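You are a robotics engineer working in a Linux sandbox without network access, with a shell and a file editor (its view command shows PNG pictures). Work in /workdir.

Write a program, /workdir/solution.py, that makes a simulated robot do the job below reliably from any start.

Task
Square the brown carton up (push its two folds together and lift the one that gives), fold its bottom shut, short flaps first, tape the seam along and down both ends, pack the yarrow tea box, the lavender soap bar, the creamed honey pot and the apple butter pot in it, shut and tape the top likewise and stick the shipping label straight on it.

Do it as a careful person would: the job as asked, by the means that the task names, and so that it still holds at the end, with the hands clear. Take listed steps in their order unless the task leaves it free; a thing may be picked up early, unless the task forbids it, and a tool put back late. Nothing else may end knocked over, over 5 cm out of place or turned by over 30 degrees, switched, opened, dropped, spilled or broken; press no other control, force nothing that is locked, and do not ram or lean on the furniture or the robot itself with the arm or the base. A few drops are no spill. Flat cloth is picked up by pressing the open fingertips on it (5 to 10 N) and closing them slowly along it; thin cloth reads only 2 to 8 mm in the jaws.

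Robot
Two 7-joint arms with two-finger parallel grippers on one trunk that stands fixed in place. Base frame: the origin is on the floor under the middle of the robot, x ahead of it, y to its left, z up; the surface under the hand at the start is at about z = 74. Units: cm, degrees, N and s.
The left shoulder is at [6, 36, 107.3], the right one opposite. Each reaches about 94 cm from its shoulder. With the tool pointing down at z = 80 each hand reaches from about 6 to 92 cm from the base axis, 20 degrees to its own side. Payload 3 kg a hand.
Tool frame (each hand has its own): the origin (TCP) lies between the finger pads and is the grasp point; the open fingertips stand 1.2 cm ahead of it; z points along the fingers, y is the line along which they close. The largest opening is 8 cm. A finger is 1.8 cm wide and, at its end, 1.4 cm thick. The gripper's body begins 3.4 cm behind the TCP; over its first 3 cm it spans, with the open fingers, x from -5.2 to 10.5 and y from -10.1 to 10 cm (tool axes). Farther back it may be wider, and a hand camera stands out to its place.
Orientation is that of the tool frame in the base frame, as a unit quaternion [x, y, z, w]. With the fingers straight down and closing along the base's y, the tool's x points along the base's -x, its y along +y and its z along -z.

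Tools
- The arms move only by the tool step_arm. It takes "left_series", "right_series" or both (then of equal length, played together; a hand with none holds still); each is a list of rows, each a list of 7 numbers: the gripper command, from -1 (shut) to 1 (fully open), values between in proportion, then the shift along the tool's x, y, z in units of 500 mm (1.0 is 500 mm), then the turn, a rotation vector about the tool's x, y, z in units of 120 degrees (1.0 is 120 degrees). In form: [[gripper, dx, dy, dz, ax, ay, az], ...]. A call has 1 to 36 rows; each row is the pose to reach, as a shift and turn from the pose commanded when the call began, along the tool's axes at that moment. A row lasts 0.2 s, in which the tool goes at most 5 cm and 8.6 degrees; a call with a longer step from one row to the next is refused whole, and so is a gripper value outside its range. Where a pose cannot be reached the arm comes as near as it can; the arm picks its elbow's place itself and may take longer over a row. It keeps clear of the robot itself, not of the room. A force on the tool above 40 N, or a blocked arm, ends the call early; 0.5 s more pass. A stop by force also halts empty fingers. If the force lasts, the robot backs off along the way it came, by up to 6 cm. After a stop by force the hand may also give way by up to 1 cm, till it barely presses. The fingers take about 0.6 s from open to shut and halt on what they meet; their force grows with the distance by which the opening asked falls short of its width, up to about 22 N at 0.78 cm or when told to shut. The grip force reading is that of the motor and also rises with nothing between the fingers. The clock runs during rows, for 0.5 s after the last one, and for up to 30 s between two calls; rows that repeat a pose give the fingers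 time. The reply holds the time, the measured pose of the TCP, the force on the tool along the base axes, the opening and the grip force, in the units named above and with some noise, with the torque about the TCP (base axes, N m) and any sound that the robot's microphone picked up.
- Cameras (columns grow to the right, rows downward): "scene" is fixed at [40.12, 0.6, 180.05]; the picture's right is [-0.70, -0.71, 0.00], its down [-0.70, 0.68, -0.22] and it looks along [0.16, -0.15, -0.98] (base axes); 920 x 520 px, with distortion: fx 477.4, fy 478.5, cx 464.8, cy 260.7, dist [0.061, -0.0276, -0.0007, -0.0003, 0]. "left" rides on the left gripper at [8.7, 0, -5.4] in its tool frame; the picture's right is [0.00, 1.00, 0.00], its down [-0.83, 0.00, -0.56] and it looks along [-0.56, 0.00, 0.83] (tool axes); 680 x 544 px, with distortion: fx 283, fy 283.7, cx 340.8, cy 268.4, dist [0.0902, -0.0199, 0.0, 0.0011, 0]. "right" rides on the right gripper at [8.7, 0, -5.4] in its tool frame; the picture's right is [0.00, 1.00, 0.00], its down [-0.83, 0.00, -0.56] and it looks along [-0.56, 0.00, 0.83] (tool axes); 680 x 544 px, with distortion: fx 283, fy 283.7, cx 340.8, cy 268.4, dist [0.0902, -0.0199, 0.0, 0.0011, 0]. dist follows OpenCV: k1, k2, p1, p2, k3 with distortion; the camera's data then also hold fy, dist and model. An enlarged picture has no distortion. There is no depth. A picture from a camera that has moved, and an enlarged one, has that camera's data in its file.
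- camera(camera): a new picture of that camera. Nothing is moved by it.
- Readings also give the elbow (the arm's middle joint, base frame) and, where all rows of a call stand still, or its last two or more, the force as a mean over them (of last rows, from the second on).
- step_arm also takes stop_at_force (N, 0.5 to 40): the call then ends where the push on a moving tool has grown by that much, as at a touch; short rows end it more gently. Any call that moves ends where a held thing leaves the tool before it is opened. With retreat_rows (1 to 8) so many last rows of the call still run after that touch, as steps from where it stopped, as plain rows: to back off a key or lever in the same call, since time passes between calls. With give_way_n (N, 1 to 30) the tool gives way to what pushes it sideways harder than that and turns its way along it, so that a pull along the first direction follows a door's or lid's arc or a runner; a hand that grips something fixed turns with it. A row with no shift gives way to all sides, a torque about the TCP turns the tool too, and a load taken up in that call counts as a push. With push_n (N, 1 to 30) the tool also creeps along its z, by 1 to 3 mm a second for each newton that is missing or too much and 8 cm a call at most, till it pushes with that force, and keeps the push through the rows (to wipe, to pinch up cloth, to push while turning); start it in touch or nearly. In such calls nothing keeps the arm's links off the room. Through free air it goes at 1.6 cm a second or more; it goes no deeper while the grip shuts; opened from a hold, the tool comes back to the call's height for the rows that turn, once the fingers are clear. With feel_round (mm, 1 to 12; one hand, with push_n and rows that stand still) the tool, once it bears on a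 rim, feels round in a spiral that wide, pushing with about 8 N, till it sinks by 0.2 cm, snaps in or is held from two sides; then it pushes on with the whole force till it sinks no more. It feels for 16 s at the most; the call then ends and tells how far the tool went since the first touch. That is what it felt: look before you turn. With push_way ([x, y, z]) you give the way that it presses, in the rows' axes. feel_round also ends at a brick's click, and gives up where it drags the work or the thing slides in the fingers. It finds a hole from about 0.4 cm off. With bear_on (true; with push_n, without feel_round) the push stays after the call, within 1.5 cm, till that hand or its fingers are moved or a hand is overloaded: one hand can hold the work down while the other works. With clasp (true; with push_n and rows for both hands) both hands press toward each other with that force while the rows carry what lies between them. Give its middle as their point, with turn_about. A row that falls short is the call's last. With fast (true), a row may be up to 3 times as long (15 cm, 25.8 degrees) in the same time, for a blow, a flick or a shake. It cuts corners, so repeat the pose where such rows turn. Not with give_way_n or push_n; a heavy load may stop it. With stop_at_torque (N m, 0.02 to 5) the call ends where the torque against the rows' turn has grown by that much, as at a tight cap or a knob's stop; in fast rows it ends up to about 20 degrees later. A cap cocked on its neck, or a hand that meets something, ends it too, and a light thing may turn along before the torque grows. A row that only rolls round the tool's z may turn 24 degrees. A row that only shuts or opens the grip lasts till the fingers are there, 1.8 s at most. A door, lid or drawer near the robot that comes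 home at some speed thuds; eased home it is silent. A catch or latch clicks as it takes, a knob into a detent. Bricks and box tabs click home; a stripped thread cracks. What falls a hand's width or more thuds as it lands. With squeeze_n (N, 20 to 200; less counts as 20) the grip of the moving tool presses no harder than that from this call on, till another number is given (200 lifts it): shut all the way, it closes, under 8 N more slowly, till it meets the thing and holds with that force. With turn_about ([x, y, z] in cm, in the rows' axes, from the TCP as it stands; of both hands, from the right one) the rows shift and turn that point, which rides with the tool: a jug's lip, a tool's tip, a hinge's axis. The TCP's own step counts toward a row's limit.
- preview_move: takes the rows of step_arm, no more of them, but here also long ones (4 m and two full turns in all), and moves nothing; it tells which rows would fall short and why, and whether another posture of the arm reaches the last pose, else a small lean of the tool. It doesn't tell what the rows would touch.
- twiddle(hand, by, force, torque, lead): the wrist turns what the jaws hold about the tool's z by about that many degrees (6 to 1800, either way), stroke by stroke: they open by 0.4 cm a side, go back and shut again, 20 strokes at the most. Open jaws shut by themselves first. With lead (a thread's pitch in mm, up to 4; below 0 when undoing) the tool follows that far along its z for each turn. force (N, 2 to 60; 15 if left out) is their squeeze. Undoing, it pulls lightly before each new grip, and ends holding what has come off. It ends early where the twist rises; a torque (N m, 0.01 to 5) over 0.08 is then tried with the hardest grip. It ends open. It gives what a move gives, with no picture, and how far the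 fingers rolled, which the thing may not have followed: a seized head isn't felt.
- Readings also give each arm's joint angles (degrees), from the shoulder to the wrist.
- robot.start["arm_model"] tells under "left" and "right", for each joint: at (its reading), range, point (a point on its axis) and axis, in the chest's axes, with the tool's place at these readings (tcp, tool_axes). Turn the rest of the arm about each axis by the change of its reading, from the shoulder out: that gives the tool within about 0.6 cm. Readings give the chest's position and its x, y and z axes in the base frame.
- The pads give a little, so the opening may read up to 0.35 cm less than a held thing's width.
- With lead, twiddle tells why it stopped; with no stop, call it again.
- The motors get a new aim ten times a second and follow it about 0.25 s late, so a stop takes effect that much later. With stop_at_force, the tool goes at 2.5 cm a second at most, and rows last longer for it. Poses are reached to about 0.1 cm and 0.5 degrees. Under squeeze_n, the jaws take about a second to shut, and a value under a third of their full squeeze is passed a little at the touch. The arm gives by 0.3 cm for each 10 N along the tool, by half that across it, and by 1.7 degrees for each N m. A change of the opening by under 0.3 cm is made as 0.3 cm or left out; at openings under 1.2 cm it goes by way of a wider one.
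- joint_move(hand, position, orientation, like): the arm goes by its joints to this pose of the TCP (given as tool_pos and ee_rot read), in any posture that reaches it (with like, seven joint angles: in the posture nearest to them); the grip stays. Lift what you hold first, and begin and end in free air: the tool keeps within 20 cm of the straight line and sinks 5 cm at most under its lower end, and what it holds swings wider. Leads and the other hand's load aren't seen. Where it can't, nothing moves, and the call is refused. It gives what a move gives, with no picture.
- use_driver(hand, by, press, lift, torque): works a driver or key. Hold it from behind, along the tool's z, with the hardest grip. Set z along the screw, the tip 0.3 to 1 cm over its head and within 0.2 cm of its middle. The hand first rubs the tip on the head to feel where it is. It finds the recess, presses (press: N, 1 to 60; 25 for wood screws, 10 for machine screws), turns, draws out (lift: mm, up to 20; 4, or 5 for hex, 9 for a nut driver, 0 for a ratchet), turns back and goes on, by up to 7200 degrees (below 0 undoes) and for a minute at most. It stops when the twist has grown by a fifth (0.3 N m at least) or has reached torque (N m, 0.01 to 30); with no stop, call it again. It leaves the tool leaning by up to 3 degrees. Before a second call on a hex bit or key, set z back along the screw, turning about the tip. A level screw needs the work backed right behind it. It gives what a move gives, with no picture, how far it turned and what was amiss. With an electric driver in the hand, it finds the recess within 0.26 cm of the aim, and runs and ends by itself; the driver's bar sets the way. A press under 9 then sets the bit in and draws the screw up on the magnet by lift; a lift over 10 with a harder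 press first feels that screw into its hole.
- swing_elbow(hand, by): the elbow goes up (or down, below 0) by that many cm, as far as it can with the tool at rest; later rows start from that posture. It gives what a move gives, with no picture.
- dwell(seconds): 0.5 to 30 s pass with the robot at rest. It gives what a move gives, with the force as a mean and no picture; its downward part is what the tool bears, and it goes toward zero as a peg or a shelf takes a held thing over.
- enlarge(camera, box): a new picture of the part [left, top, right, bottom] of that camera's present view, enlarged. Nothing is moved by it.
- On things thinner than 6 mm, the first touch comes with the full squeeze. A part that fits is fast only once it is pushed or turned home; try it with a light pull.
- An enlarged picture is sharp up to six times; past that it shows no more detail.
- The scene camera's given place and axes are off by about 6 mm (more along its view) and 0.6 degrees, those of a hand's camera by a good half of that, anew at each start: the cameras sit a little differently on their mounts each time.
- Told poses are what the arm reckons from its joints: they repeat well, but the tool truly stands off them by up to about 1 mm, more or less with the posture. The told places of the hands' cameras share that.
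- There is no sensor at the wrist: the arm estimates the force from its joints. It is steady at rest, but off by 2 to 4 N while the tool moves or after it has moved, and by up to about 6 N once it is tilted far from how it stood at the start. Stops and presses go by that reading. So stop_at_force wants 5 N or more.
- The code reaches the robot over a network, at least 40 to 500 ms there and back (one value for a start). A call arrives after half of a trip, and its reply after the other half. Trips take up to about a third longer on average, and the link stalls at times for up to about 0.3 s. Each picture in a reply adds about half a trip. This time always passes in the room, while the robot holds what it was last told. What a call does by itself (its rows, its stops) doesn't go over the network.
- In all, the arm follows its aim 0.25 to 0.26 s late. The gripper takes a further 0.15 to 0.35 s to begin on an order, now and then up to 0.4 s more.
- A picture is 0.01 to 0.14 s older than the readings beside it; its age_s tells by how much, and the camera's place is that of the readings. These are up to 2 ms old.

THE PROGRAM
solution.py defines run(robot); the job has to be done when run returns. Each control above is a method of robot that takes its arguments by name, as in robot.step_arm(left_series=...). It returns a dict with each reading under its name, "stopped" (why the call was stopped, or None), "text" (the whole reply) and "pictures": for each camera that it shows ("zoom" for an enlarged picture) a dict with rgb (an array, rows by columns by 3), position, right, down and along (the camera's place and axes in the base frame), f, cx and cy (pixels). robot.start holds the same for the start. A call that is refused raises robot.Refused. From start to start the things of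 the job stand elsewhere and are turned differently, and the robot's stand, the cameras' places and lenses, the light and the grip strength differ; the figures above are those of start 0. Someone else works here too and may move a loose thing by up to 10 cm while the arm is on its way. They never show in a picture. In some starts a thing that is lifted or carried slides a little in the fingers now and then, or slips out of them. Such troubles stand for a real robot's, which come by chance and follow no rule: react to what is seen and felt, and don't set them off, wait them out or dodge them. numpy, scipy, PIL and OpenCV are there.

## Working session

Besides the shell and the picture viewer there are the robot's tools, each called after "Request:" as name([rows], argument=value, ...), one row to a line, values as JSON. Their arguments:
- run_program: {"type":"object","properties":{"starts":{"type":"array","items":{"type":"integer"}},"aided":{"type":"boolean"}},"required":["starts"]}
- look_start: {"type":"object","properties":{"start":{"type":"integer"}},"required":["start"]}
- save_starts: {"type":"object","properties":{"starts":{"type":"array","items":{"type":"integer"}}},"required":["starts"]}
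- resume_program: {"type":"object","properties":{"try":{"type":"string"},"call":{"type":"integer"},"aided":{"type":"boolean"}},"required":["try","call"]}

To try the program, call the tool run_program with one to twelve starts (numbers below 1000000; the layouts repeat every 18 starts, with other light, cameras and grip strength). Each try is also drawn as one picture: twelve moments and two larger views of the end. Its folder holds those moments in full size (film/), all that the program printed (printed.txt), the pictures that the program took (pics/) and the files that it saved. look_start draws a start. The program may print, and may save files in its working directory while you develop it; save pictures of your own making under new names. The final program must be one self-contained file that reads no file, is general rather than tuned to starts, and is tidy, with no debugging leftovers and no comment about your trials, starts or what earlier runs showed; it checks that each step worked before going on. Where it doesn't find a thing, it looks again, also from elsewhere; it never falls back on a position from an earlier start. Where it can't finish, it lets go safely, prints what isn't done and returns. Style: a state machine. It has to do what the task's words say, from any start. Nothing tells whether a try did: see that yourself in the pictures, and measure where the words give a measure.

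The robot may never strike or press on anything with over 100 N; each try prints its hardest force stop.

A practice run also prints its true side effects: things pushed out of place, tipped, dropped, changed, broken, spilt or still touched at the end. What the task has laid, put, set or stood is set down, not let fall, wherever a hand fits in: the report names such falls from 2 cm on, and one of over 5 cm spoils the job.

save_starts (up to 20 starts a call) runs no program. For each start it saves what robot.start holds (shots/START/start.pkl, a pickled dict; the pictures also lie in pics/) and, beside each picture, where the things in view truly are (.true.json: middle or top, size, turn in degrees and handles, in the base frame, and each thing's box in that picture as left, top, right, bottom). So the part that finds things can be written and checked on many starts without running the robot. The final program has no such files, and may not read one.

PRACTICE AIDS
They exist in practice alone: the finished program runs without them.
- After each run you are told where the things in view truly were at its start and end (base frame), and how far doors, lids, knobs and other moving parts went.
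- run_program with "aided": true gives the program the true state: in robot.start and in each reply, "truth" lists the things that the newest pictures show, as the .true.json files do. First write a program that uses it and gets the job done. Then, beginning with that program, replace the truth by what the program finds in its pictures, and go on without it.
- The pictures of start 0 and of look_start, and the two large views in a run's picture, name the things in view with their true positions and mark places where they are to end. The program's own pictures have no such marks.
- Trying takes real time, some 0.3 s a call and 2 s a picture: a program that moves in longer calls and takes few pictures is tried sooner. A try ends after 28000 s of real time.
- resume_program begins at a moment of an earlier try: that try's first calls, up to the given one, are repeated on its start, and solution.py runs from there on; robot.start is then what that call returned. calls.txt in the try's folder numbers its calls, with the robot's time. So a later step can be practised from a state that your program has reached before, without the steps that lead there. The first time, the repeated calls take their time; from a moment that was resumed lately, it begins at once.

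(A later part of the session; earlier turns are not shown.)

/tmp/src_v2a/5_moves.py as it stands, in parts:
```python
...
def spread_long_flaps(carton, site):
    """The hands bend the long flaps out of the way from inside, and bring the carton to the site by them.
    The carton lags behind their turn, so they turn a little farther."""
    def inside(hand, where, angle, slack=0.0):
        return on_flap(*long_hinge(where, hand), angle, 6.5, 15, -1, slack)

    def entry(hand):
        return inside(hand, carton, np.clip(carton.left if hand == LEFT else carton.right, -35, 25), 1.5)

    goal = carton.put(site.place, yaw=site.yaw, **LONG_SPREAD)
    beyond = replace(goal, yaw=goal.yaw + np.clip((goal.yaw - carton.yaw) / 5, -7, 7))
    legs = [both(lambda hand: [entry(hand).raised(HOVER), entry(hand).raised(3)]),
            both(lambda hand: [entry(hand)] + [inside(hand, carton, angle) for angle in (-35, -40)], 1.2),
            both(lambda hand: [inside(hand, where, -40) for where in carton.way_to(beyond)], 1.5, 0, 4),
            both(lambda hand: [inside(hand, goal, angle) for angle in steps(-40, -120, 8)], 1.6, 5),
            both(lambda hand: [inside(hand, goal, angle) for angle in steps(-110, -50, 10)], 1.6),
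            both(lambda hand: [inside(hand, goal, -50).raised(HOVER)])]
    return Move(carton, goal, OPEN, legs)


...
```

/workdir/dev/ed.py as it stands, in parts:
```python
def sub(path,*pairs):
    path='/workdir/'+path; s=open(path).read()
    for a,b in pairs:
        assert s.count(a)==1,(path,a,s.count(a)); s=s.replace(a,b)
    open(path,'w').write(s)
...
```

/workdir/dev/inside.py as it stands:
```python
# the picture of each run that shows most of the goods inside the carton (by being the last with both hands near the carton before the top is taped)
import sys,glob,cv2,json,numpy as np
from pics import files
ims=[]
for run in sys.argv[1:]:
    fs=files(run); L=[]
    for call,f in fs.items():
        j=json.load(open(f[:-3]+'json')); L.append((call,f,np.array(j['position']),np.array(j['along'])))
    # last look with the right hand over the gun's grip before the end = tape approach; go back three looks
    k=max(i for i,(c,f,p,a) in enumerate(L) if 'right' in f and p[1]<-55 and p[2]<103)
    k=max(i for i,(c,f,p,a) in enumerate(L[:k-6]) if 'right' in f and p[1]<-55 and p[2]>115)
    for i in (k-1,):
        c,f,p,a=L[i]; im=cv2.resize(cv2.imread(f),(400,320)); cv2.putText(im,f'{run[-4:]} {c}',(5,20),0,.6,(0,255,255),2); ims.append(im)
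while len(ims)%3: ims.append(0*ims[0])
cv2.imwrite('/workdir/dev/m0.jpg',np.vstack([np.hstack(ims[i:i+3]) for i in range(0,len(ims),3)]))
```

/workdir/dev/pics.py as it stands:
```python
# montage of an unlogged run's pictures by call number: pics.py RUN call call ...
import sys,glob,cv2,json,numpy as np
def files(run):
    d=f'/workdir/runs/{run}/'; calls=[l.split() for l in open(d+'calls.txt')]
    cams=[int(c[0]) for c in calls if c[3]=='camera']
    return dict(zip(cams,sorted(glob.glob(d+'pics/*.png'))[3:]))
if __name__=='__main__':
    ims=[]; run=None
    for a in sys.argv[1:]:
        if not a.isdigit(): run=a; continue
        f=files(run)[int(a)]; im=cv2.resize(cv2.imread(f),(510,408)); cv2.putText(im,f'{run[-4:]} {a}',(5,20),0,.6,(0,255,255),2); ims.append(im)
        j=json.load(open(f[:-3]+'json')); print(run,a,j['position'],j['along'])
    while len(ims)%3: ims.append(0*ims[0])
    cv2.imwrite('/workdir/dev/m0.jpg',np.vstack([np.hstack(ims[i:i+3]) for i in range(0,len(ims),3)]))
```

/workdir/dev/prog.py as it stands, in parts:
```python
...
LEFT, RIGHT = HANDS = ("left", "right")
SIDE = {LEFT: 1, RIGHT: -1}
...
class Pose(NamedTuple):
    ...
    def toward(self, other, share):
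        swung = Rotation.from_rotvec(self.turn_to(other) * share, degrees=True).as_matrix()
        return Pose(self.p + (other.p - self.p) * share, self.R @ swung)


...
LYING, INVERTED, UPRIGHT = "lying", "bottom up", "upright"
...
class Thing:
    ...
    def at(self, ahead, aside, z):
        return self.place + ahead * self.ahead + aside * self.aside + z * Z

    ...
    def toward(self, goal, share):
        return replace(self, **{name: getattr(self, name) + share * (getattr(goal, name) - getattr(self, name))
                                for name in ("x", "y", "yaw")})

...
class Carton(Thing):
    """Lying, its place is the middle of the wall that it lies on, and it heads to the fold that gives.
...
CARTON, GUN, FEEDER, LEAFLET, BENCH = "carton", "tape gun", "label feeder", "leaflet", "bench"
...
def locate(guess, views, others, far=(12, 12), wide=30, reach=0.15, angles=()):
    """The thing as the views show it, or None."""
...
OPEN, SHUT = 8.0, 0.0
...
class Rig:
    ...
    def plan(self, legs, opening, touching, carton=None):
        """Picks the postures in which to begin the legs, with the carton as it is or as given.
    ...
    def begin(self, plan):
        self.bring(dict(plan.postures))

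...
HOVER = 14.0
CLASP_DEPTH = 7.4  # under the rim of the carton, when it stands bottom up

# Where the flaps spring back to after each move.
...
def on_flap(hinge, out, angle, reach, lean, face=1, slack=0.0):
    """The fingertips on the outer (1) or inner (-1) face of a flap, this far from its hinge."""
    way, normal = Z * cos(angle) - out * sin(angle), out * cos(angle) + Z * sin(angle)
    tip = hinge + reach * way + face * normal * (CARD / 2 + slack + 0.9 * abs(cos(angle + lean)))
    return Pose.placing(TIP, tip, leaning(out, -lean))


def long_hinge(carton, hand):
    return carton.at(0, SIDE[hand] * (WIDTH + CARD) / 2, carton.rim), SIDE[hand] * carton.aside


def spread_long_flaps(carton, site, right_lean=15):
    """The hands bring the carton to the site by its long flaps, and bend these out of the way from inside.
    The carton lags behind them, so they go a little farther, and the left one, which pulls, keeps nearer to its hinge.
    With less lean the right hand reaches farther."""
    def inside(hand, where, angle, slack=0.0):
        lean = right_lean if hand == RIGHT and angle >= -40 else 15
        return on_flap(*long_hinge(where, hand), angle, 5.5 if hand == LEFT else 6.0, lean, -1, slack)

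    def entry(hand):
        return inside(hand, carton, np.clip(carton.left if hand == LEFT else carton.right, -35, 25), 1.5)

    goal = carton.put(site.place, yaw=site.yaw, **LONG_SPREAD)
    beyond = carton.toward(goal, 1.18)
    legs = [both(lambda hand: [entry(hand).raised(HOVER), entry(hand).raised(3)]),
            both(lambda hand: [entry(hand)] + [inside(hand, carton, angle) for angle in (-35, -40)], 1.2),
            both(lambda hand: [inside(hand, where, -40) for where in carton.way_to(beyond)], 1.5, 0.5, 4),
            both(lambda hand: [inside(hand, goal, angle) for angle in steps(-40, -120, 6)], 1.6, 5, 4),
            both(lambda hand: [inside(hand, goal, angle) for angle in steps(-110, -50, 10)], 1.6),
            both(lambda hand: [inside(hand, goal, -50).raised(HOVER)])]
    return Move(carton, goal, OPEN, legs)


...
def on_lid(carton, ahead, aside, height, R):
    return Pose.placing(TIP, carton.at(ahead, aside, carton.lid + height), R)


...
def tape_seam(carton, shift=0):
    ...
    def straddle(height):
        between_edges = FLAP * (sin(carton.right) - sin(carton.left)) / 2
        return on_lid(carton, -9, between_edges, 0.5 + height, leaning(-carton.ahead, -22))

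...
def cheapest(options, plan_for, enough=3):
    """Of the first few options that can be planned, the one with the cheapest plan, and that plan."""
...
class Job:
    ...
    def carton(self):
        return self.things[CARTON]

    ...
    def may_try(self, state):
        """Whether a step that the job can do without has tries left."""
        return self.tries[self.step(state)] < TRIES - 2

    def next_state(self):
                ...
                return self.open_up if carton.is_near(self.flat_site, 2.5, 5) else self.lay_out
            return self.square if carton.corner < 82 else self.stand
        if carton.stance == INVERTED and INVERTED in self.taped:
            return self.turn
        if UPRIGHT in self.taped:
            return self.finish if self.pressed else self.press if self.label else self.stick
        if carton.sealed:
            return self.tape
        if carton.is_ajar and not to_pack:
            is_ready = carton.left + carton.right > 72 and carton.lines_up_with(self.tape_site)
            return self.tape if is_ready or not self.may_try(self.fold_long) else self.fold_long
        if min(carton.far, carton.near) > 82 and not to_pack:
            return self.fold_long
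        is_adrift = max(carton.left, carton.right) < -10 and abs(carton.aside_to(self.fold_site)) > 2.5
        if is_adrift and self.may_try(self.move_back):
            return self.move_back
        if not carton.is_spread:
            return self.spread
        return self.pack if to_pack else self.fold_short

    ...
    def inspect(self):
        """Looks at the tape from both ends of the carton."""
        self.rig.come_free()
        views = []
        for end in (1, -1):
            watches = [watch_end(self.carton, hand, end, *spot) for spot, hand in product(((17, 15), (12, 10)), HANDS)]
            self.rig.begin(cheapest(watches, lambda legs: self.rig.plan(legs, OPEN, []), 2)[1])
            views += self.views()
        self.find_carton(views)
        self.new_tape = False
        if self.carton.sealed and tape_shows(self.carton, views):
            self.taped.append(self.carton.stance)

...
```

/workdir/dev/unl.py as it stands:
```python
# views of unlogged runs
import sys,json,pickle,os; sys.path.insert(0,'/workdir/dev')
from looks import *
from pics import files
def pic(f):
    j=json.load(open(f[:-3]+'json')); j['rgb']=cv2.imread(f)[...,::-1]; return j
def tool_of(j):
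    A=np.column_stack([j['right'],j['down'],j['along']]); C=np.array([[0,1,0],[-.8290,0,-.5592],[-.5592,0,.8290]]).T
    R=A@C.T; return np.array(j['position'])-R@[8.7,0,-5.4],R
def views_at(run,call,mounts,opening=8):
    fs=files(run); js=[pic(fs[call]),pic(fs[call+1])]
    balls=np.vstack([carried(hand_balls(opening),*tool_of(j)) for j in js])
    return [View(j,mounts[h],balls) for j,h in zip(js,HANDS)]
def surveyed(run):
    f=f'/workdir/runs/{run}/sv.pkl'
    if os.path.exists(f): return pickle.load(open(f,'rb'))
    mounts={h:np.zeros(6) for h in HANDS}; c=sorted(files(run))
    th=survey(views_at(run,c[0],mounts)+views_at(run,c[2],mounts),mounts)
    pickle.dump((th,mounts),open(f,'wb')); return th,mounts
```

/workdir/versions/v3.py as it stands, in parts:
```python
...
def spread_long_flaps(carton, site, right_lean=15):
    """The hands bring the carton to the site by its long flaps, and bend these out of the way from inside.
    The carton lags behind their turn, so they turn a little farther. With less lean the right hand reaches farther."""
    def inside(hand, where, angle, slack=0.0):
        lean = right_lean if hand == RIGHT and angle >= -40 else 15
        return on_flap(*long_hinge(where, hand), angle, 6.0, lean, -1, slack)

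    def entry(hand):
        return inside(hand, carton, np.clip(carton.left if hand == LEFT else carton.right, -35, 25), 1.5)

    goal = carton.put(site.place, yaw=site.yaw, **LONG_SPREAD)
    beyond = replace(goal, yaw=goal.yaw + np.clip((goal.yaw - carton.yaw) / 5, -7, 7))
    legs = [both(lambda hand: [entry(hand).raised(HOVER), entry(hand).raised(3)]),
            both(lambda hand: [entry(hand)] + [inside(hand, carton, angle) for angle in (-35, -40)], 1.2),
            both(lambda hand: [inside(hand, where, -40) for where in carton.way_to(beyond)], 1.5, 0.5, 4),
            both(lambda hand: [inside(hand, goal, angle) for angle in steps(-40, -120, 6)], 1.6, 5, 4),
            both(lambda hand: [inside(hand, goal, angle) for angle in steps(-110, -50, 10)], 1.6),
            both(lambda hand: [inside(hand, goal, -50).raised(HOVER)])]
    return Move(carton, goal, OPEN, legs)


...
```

View /workdir/runs/085_start1113/film.png

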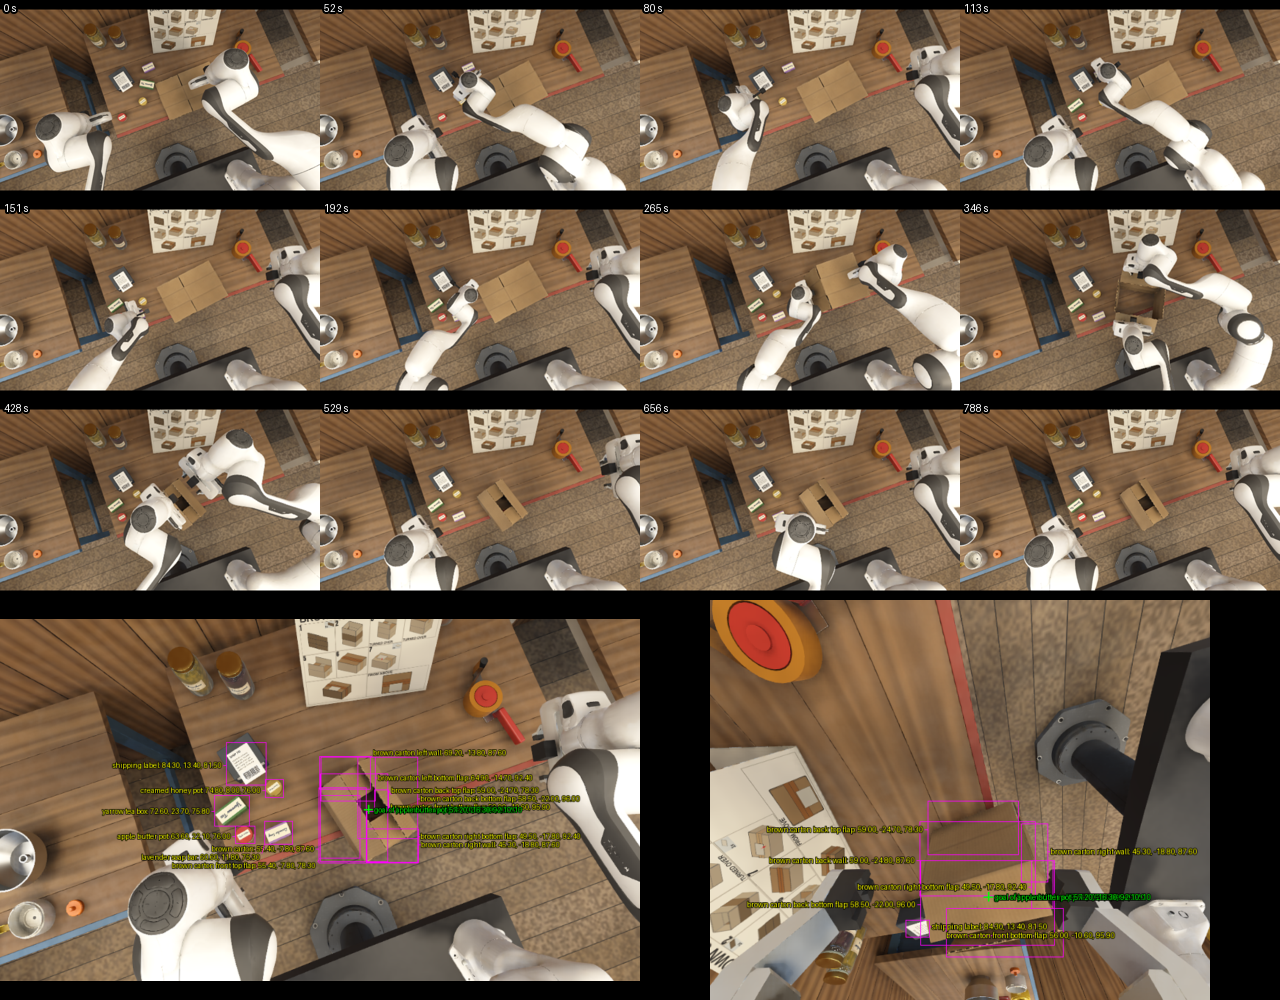

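```bash
cd /workdir/dev; export OMP_NUM_THREADS=1 OPENBLAS_NUM_THREADS=1; cat > q1.py <<'EOF'
from unl import *
from prog import *
run='085_start1113'
m={h:np.zeros(6) for h in HANDS}
def show(c): return None if c is None else ' '.join(f'{k} {v:.1f}' for k,v in c.__dict__.items() if isinstance(v,float))
for call in (177,191,248):
    g=Carton(60,-14,18,INVERTED,90,45,89,45,89)
    print(call,show(locate(g,views_at(run,call,m),[],angles=('left','right'))),flush=True)
EOF
(timeout 100 python3 q1.py > /tmp/q1.txt 2>&1 &) ; sed -n 191,220p ../runs/085_start1113/calls.txt | awk '{printf "%s:%s:%s ",$1,$2,$4}'; echo; sed -n 150,200p ../runs/085_start1107/calls.txt | awk '{printf "%s:%d:%s ",$1,$2,$4}'; echo
R="085_start1102 085_start1103 085_start1105 085_start1106 085_start1114 085_start1115"; timeout 60 python3 inside.py $R; cp m0.jpg m1.jpg; timeout 60 python3 ends2.py $R; sleep 5; cat /tmp/q1.txt
```

```text
191:456.3:camera 192:456.5:camera 193:464.4:step_arm 194:469.0:step_arm 195:470.3:step_arm 196:471.5:step_arm 197:472.7:step_arm 198:473.9:step_arm 199:475.1:step_arm 200:476.4:step_arm 201:477.6:step_arm 202:478.8:step_arm 203:480.0:step_arm 204:481.2:step_arm 205:482.5:step_arm 206:483.7:step_arm 207:484.9:step_arm 208:486.1:step_arm 209:487.3:step_arm 210:488.6:step_arm 211:489.8:step_arm 212:491.0:step_arm 213:493.2:step_arm 214:501.1:step_arm 215:503.7:step_arm 216:505.5:step_arm 217:507.7:step_arm 218:507.8:camera 219:508.0:camera 220:510.9:step_arm 
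150:477:joint_move 151:479:joint_move 152:480:camera 153:481:camera 154:492:joint_move 155:496:joint_move 156:498:joint_move 157:498:camera 158:499:camera 159:508:step_arm 160:517:step_arm 161:525:step_arm 162:525:camera 163:526:camera 164:532:joint_move 165:534:joint_move 166:537:joint_move 167:540:joint_move 168:541:camera 169:542:camera 170:549:step_arm 171:551:dwell 172:555:step_arm 173:561:dwell 174:564:step_arm 175:565:camera 176:565:camera 177:570:joint_move 178:573:joint_move 179:576:joint_move 180:580:joint_move 181:580:camera 182:581:camera 183:590:step_arm 184:591:camera 185:592:camera 186:596:joint_move 187:599:joint_move 188:603:joint_move 189:604:camera 190:604:camera 191:609:step_arm 192:611:dwell 193:615:step_arm 194:621:dwell 195:624:step_arm 196:625:camera 197:626:camera 198:632:joint_move 199:633:joint_move 200:636:joint_move 
085_start1102 [119, 124, 291, 295, 335]
085_start1103 [46, 138, 142, 192, 196, 362, 366]
085_start1105 [52, 154, 158, 389, 393]
085_start1106 [144, 150, 328, 334]
085_start1114 [35, 130, 134, 300, 304]
085_start1115 [35, 131, 135, 308, 312]
177 x 57.9 y -14.4 yaw 20.1 corner 90.7 right 47.2 far 86.4 left 41.7 near 85.3
191 x 57.3 y -14.6 yaw 19.7 corner 89.9 right 46.6 far 89.3 left 41.7 near 91.2
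248 x 57.1 y -15.2 yaw 16.6 corner 89.2 right 45.0 far 89.9 left 41.4 near 92.5
```

View /workdir/runs/085_start1098/film.png

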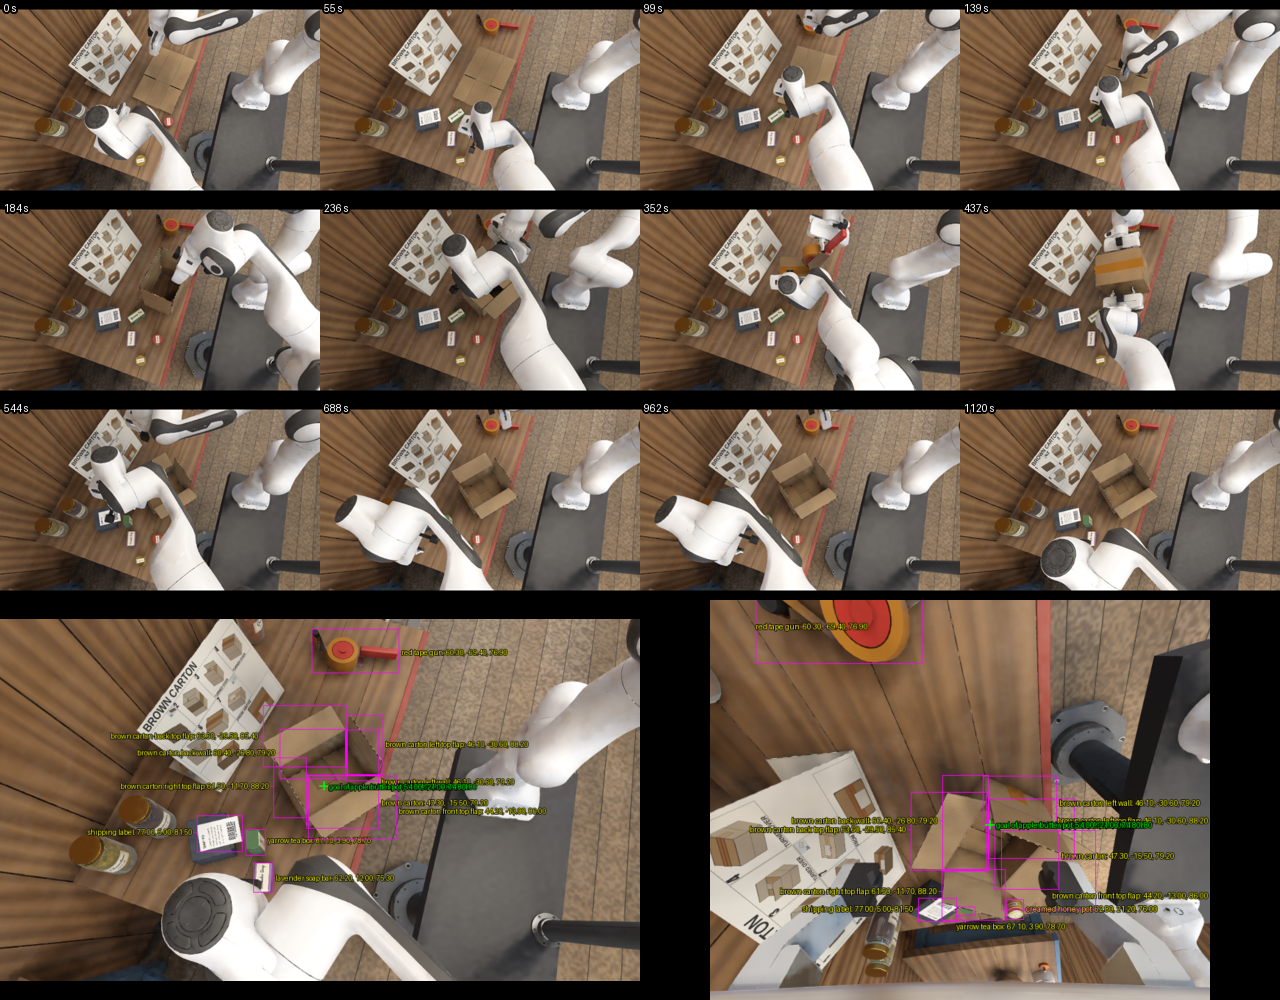

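```bash
cd /workdir/dev; python3 - <<'EOF'
from ed import *
sub('src/5_moves.py',
('''    The carton lags behind them, so they go a little farther, and the left one, which pulls, keeps nearer to its hinge.
    With less lean the right hand reaches farther."""
''','''    The carton lags behind their turn, so they turn a little farther. With less lean the right hand reaches farther.
    A flap that is already bent more than the other holds less, so its hand keeps nearer to the hinge."""
'''),
("        return on_flap(*long_hinge(where, hand), angle, 5.5 if hand == LEFT else 6.0, lean, -1, slack)",
 "        reach = np.interp(SIDE[hand] * (carton.right - carton.left), [4, 16], [6.0, 4.8])\n"
 "        return on_flap(*long_hinge(where, hand), angle, reach, lean, -1, slack)"),
("    beyond = carton.toward(goal, 1.18)",
 "    beyond = replace(goal, yaw=goal.yaw + np.clip((goal.yaw - carton.yaw) / 5, -7, 7))"),
("        return on_lid(carton, -9, between_edges,","        return on_lid(carton, STRADDLE_AHEAD, between_edges,"),
("CLASP_DEPTH = 7.4  # under the rim of the carton, when it stands bottom up\n",
 "CLASP_DEPTH = 7.4  # under the rim of the carton, when it stands bottom up\n"
 "STRADDLE_AHEAD = -9.0  # where on the seam the left hand holds the flaps down for the tape\n"))
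sub('src/6_job.py',
("""        if carton.is_ajar and not to_pack:
""","""        if carton.is_ajar and not to_pack:
            overhangs = carton.stance == INVERTED and carton.at(STRADDLE_AHEAD, 0, 0)[0] < self.things[BENCH].x
            if overhangs and self.may_try(self.move_back):
                return self.move_back
"""),
("""            self.rig.begin(cheapest(watches, lambda legs: self.rig.plan(legs, OPEN, []), 2)[1])
""","""            first = self.attempt % len(watches)
            self.rig.begin(cheapest(watches[first:] + watches[:first], lambda legs: self.rig.plan(legs, OPEN, []), 2)[1])
"""))
sub('src/6_job.py',
("""            first = self.attempt % len(watches)
            self.rig.begin(cheapest(watches[first:] + watches[:first], lambda legs: self.rig.plan(legs, OPEN, []), 2)[1])
""","""            first = self.attempt % len(watches)
            watches = watches[first:] + watches[:first]
            self.rig.begin(cheapest(watches, lambda legs: self.rig.plan(legs, OPEN, []), 2)[1])
"""))
EOF
python3 build.py; awk 'length>120' prog.py | wc -l; grep -n "^SIDE" prog.py; diff ../versions/v3.py prog.py; cd ..; DRIFT=-5 V= dev/par.sh dev/dry.py "15 0" "5 11"
```

```text
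0
20:SIDE = {LEFT: 1, RIGHT: -1}
257a258,261
>     @property
>     def is_ajar(self):
>         return min(self.left, self.right) > 20
> 
1151a1156
> STRADDLE_AHEAD = -9.0  # where on the seam the left hand holds the flaps down for the tape
1311,1313c1316,1319
<     legs = [Leg({hand: [fingers(carton, 1.5).raised(HOVER + 4), fingers(carton, 1.5).raised(4)]}),
<             Leg({hand: [fingers(carton, 1.5), fingers(goal, -0.1), fingers(goal, 1.5)]}, 0.8),
<             Leg({hand: [fingers(goal, 1.5).raised(HOVER + 4)]})]
---
>     slack = 1.5 if carton.is_spread else 3.5
>     legs = [Leg({hand: [fingers(carton, slack).raised(HOVER + 4), fingers(carton, slack).raised(4)]}),
>             Leg({hand: [fingers(carton, slack), fingers(goal, -0.1), fingers(goal, slack)]}, 0.8),
>             Leg({hand: [fingers(goal, slack).raised(HOVER + 4)]})]
1330c1336,1337
<     The carton lags behind their turn, so they turn a little farther. With less lean the right hand reaches farther."""
---
>     The carton lags behind their turn, so they turn a little farther. With less lean the right hand reaches farther.
>     A flap that is already bent more than the other holds less, so its hand keeps nearer to the hinge."""
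1333c1340,1341
<         return on_flap(*long_hinge(where, hand), angle, 6.0, lean, -1, slack)
---
>         reach = np.interp(SIDE[hand] * (carton.right - carton.left), [4, 16], [6.0, 4.8])
>         return on_flap(*long_hinge(where, hand), angle, reach, lean, -1, slack)
1472c1480,1481
<         return on_lid(carton, -9, 0, 0.5 + height, leaning(-carton.ahead, -22))
---
>         between_edges = FLAP * (sin(carton.right) - sin(carton.left)) / 2
>         return on_lid(carton, STRADDLE_AHEAD, between_edges, 0.5 + height, leaning(-carton.ahead, -22))
1762,1764c1771,1776
<         if min(carton.left, carton.right) > 25 and not to_pack:
<             is_ready = min(carton.left, carton.right) > 37 and carton.lines_up_with(self.tape_site)
<             return self.tape if is_ready else self.fold_long
---
>         if carton.is_ajar and not to_pack:
>             overhangs = carton.stance == INVERTED and carton.at(STRADDLE_AHEAD, 0, 0)[0] < self.things[BENCH].x
>             if overhangs and self.may_try(self.move_back):
>                 return self.move_back
>             is_ready = carton.left + carton.right > 72 and carton.lines_up_with(self.tape_site)
>             return self.tape if is_ready or not self.may_try(self.fold_long) else self.fold_long
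1766a1779,1781
>         is_adrift = max(carton.left, carton.right) < -10 and abs(carton.aside_to(self.fold_site)) > 2.5
>         if is_adrift and self.may_try(self.move_back):
>             return self.move_back
1769,1770d1783
<         if abs(carton.aside_to(self.fold_site)) > 2.5 and self.may_try(self.move_back):
<             return self.move_back
2108,2110c2121
<         if self.carton.is_spread:
<             self.shove_by(max(self.carton.aside_to(self.fold_site), 1, key=abs))
<         else:
---
>         if self.carton.is_ajar:
2111a2123,2124
>         else:
>             self.shove_by(max(self.carton.aside_to(self.fold_site), 1, key=abs))
2219a2233,2234
>             first = self.attempt % len(watches)
>             watches = watches[first:] + watches[:first]
15 73s calls 165 looks 41 T543 [(67, -19, -90), (62, -13, 60), (62, -13, 20)] FAIL make_room SLIDE yarr c2,make_room c2 yarr,make_room SLIDE lave !creamed honey pot is in way,make_room c1 crea,make_room SLIDE lave !creamed honey pot is in way,make_room c0 crea,make_room SLIDE lave !carton is in way,move_aside c10,make_room SLIDE lave c5,make_room c3 lave,move_back c3,REACHED-PACK
0 42s calls 116 looks 24 T421 [(54, -22, -90), (53, -21, 60), (55, -24, 20)] FAIL make_room c1 appl,REACHED-PACK
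5 27s calls 113 looks 24 T417 [(71, -13, -90), (62, -9, 60), (62, -9, 20)] FAIL make_room c1 yarr,move_back c3,REACHED-PACK
11 40s calls 116 looks 22 T417 [(59, -10, -90), (58, -9, 60), (63, -15, 20)] FAIL make_room c1 lave,REACHED-PACK
```

View /workdir/dev/m0.jpg

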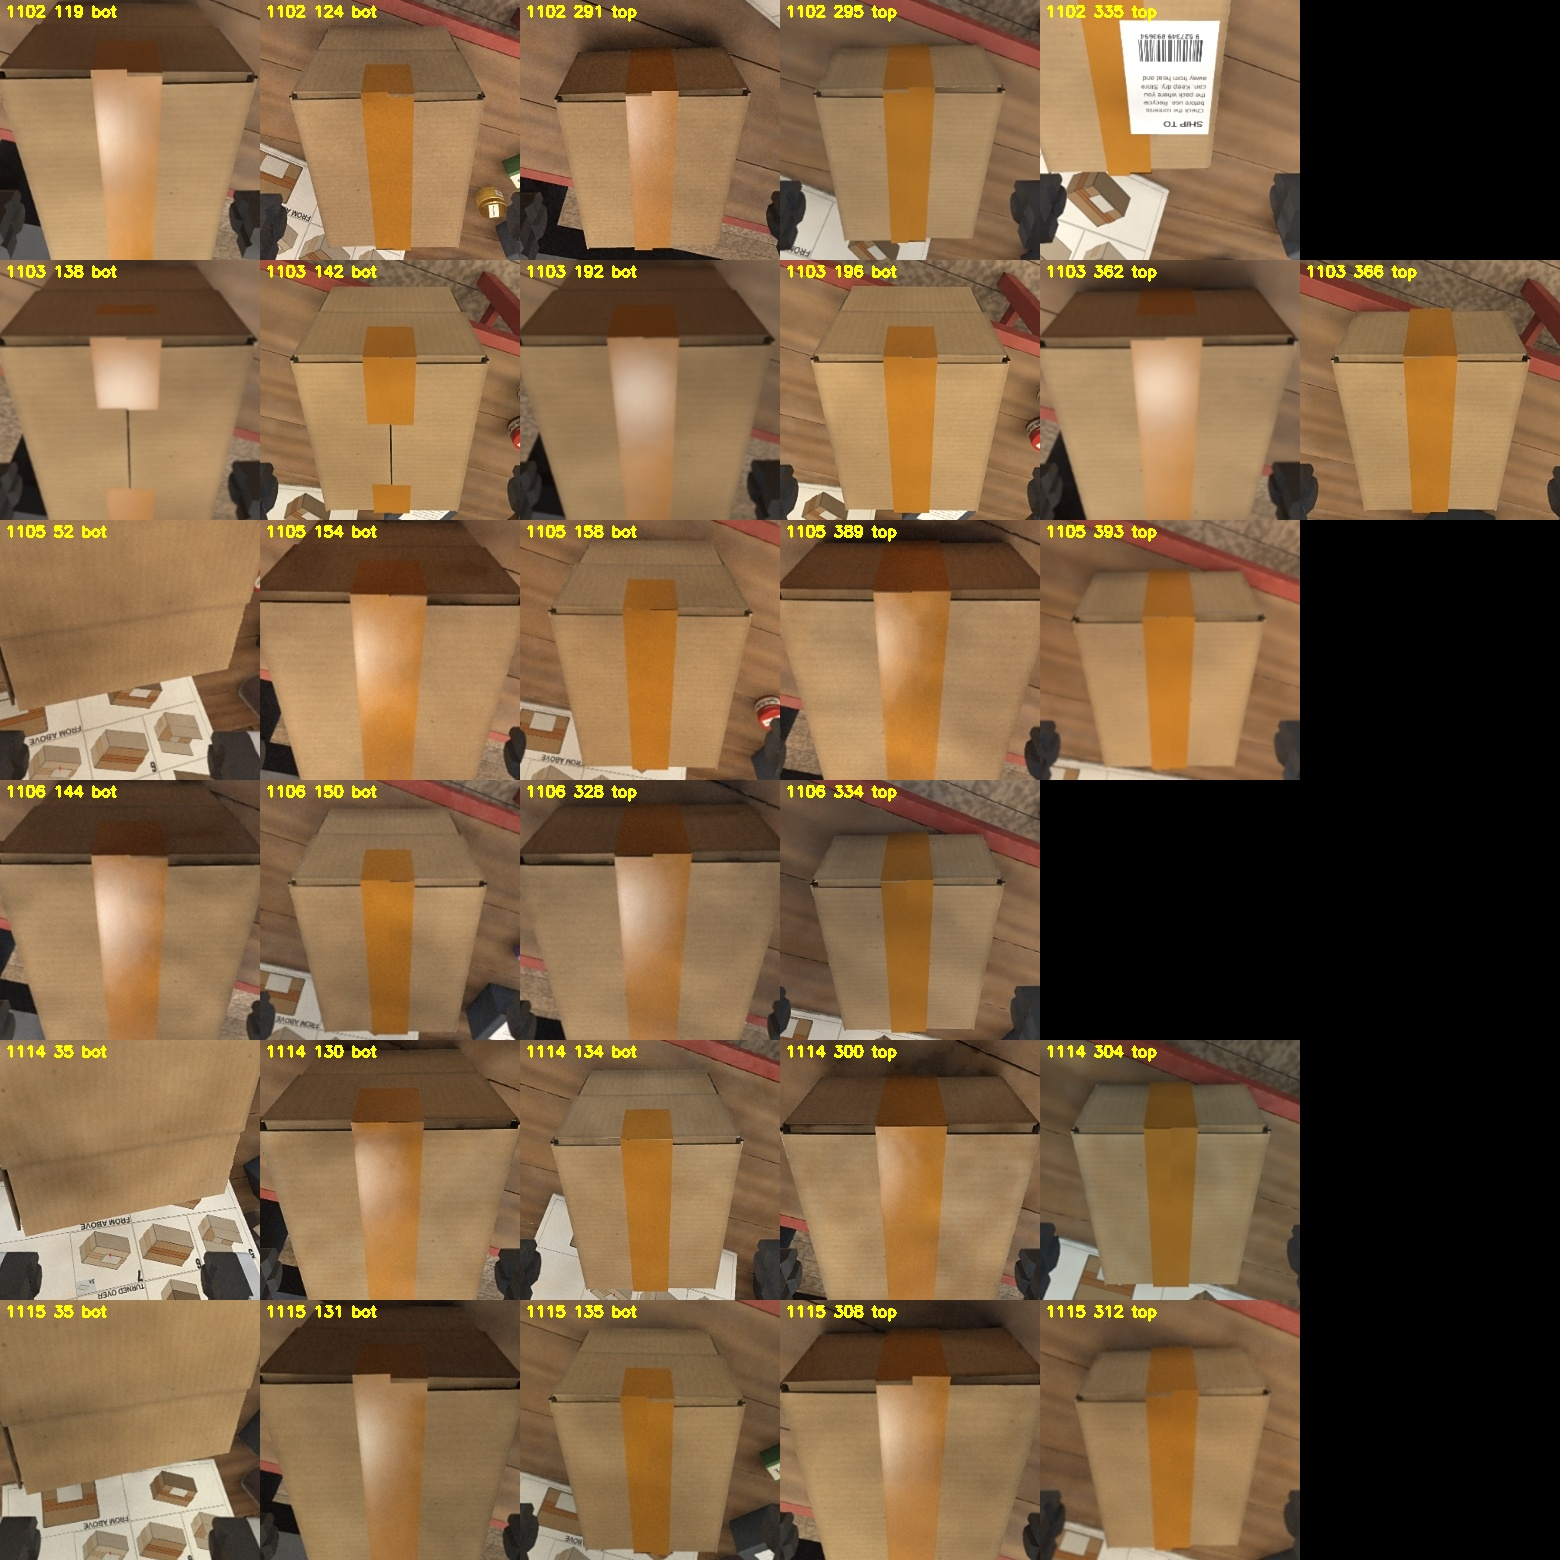

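View /workdir/dev/m1.jpg

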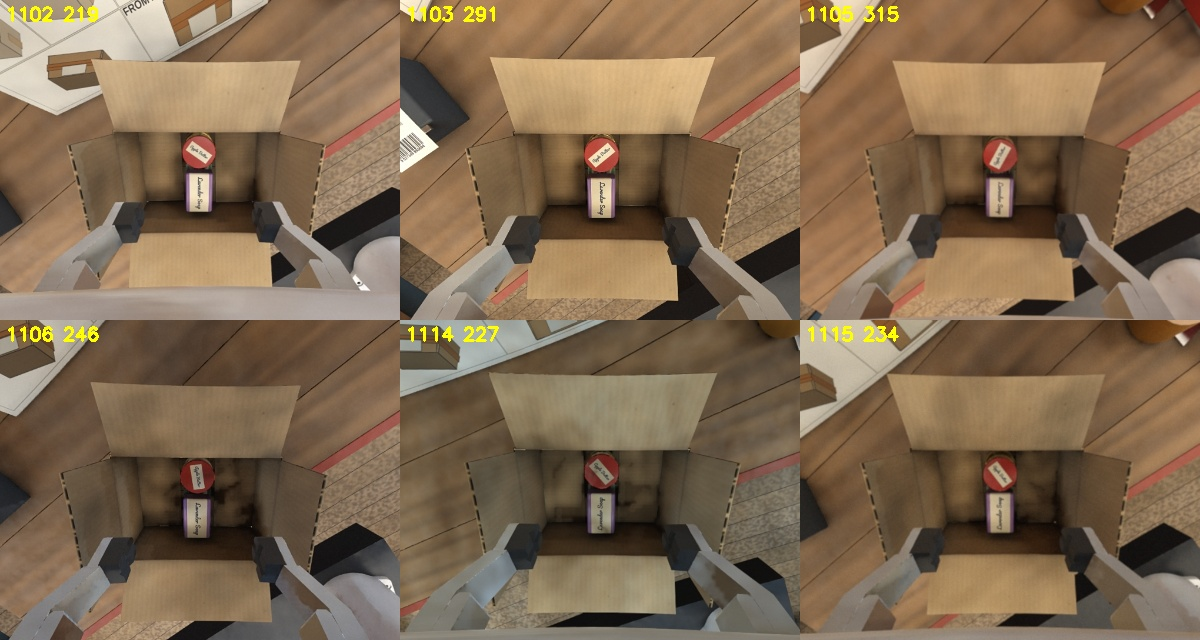

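```bash
cd /workdir/dev; cp prog.py ../solution.py; cp prog.py ../versions/v5.py; grep -n -A22 "^def tape_shows" prog.py; python3 - <<'EOF'
import cv2,numpy as np
from pics import files
ims=[]
for run,c in (('085_start1103',362),('085_start1103',363),('085_start1103',192),('085_start1103',193),('085_start1114',300),('085_start1114',301)):
    im=cv2.imread(files(run)[c]); im=(255*(im/255.)**.6).astype(np.uint8); im=cv2.resize(im,(510,408)); cv2.putText(im,f'{run[-4:]} {c}',(5,20),0,.6,(0,255,255),2); ims.append(im)
cv2.imwrite('m2.jpg',np.vstack([np.hstack(ims[0::2]),np.hstack(ims[1::2])]))
EOF
cat ends2.py
```

```text
676:def tape_shows(carton, views):
677-    """Whether tape lies along the carton's seam and runs down both of its ends."""
678-    seam = carton.spots(steps(-11, 11, 2), [0], carton.lid)
679-    ends = [np.array([carton.at(end * (LENGTH / 2 + CARD), 0, carton.lid - down) for down in (1, 2, 3)])
680-            for end in (1, -1)]
681-    return all(np.max([view.shows("orange", spots, 3, carton.blocks()) for view in views], 0).mean() > 0.9
682-               for spots in (seam, *ends))
683-
684-
685-def find_bench(views):
686-    """The bench, from the red strip along its front edge."""
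687-    pieces = []
688-    for view in views:
689-        labels = cv2.connectedComponents((view.colours["red"] & view.clear).astype(np.uint8))[1]
690-        for label in np.flatnonzero(np.bincount(labels.ravel())[1:] > 300) + 1:
691-            pieces.append(view.on_level(np.argwhere(labels == label)[:, ::-1], TABLE))
692-    pieces = [points for points in pieces if np.ptp(points[:, 1]) > 8 * np.std(points[:, 0]) + 3]
693-    if not pieces:
694-        return None
695-    line = np.median(max(pieces, key=lambda points: np.ptp(points[:, 1]))[:, 0])
696-    points = np.vstack(pieces)
697-    points = points[np.abs(points[:, 0] - line) < 2]
698-    return Bench(line - 1.3, np.percentile(points[:, 1], 99.8), 0)
# inspect views of unlogged runs: ends2.py RUN RUN ... -> dev/m0.jpg (one row a run: bottom far/near, top far/near, last label view)
import sys,glob,cv2,json,numpy as np
from pics import files
rows=[]
for run in sys.argv[1:]:
    fs=files(run); got=[]
    for call,f in fs.items():
        j=json.load(open(f[:-3]+'json')); p,a=np.array(j['position']),np.array(j['along'])
        for lid in (92.87,84.47):
            for out,h in ((17,15),(12,10)):
                if abs(p[2]-lid-h-6.6)<0.9 and abs(a[2]+0.83)<0.08 and abs(abs(np.degrees(np.arctan2(a[1],a[0]))%180-20))<14:
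                    got.append((call,f,lid,out,h,j))
    ims=[]
    for call,f,lid,out,h,j in got[-6:]:
        p,a=np.array(j['position']),np.array(j['along']); d=a*[1,1,0]; d/=np.linalg.norm(d)
        t=p+d*(8.7+out-8); t[2]=lid
        v=t-p; px=(340+283*v@j['right']/(v@a),268+283*v@j['down']/(v@a))
        im=cv2.copyMakeBorder(cv2.imread(f),130,130,130,130,0)[int(px[1]):int(px[1])+260,int(px[0]):int(px[0])+260].copy()
        cv2.putText(im,f'{run[-4:]} {call} {"bot" if lid>90 else "top"}',(5,16),0,.5,(0,255,255),2); ims.append(im)
    print(run,[g[0] for g in got])
    rows.append(ims)
n=max(map(len,rows))
cv2.imwrite('/workdir/dev/m0.jpg',np.vstack([np.hstack(r+[np.zeros((260,260,3),np.uint8)]*(n-len(r))) for r in rows]))
Traceback (most recent call last):
  File "<stdin>", line 5, in <module>
KeyError: 363
```

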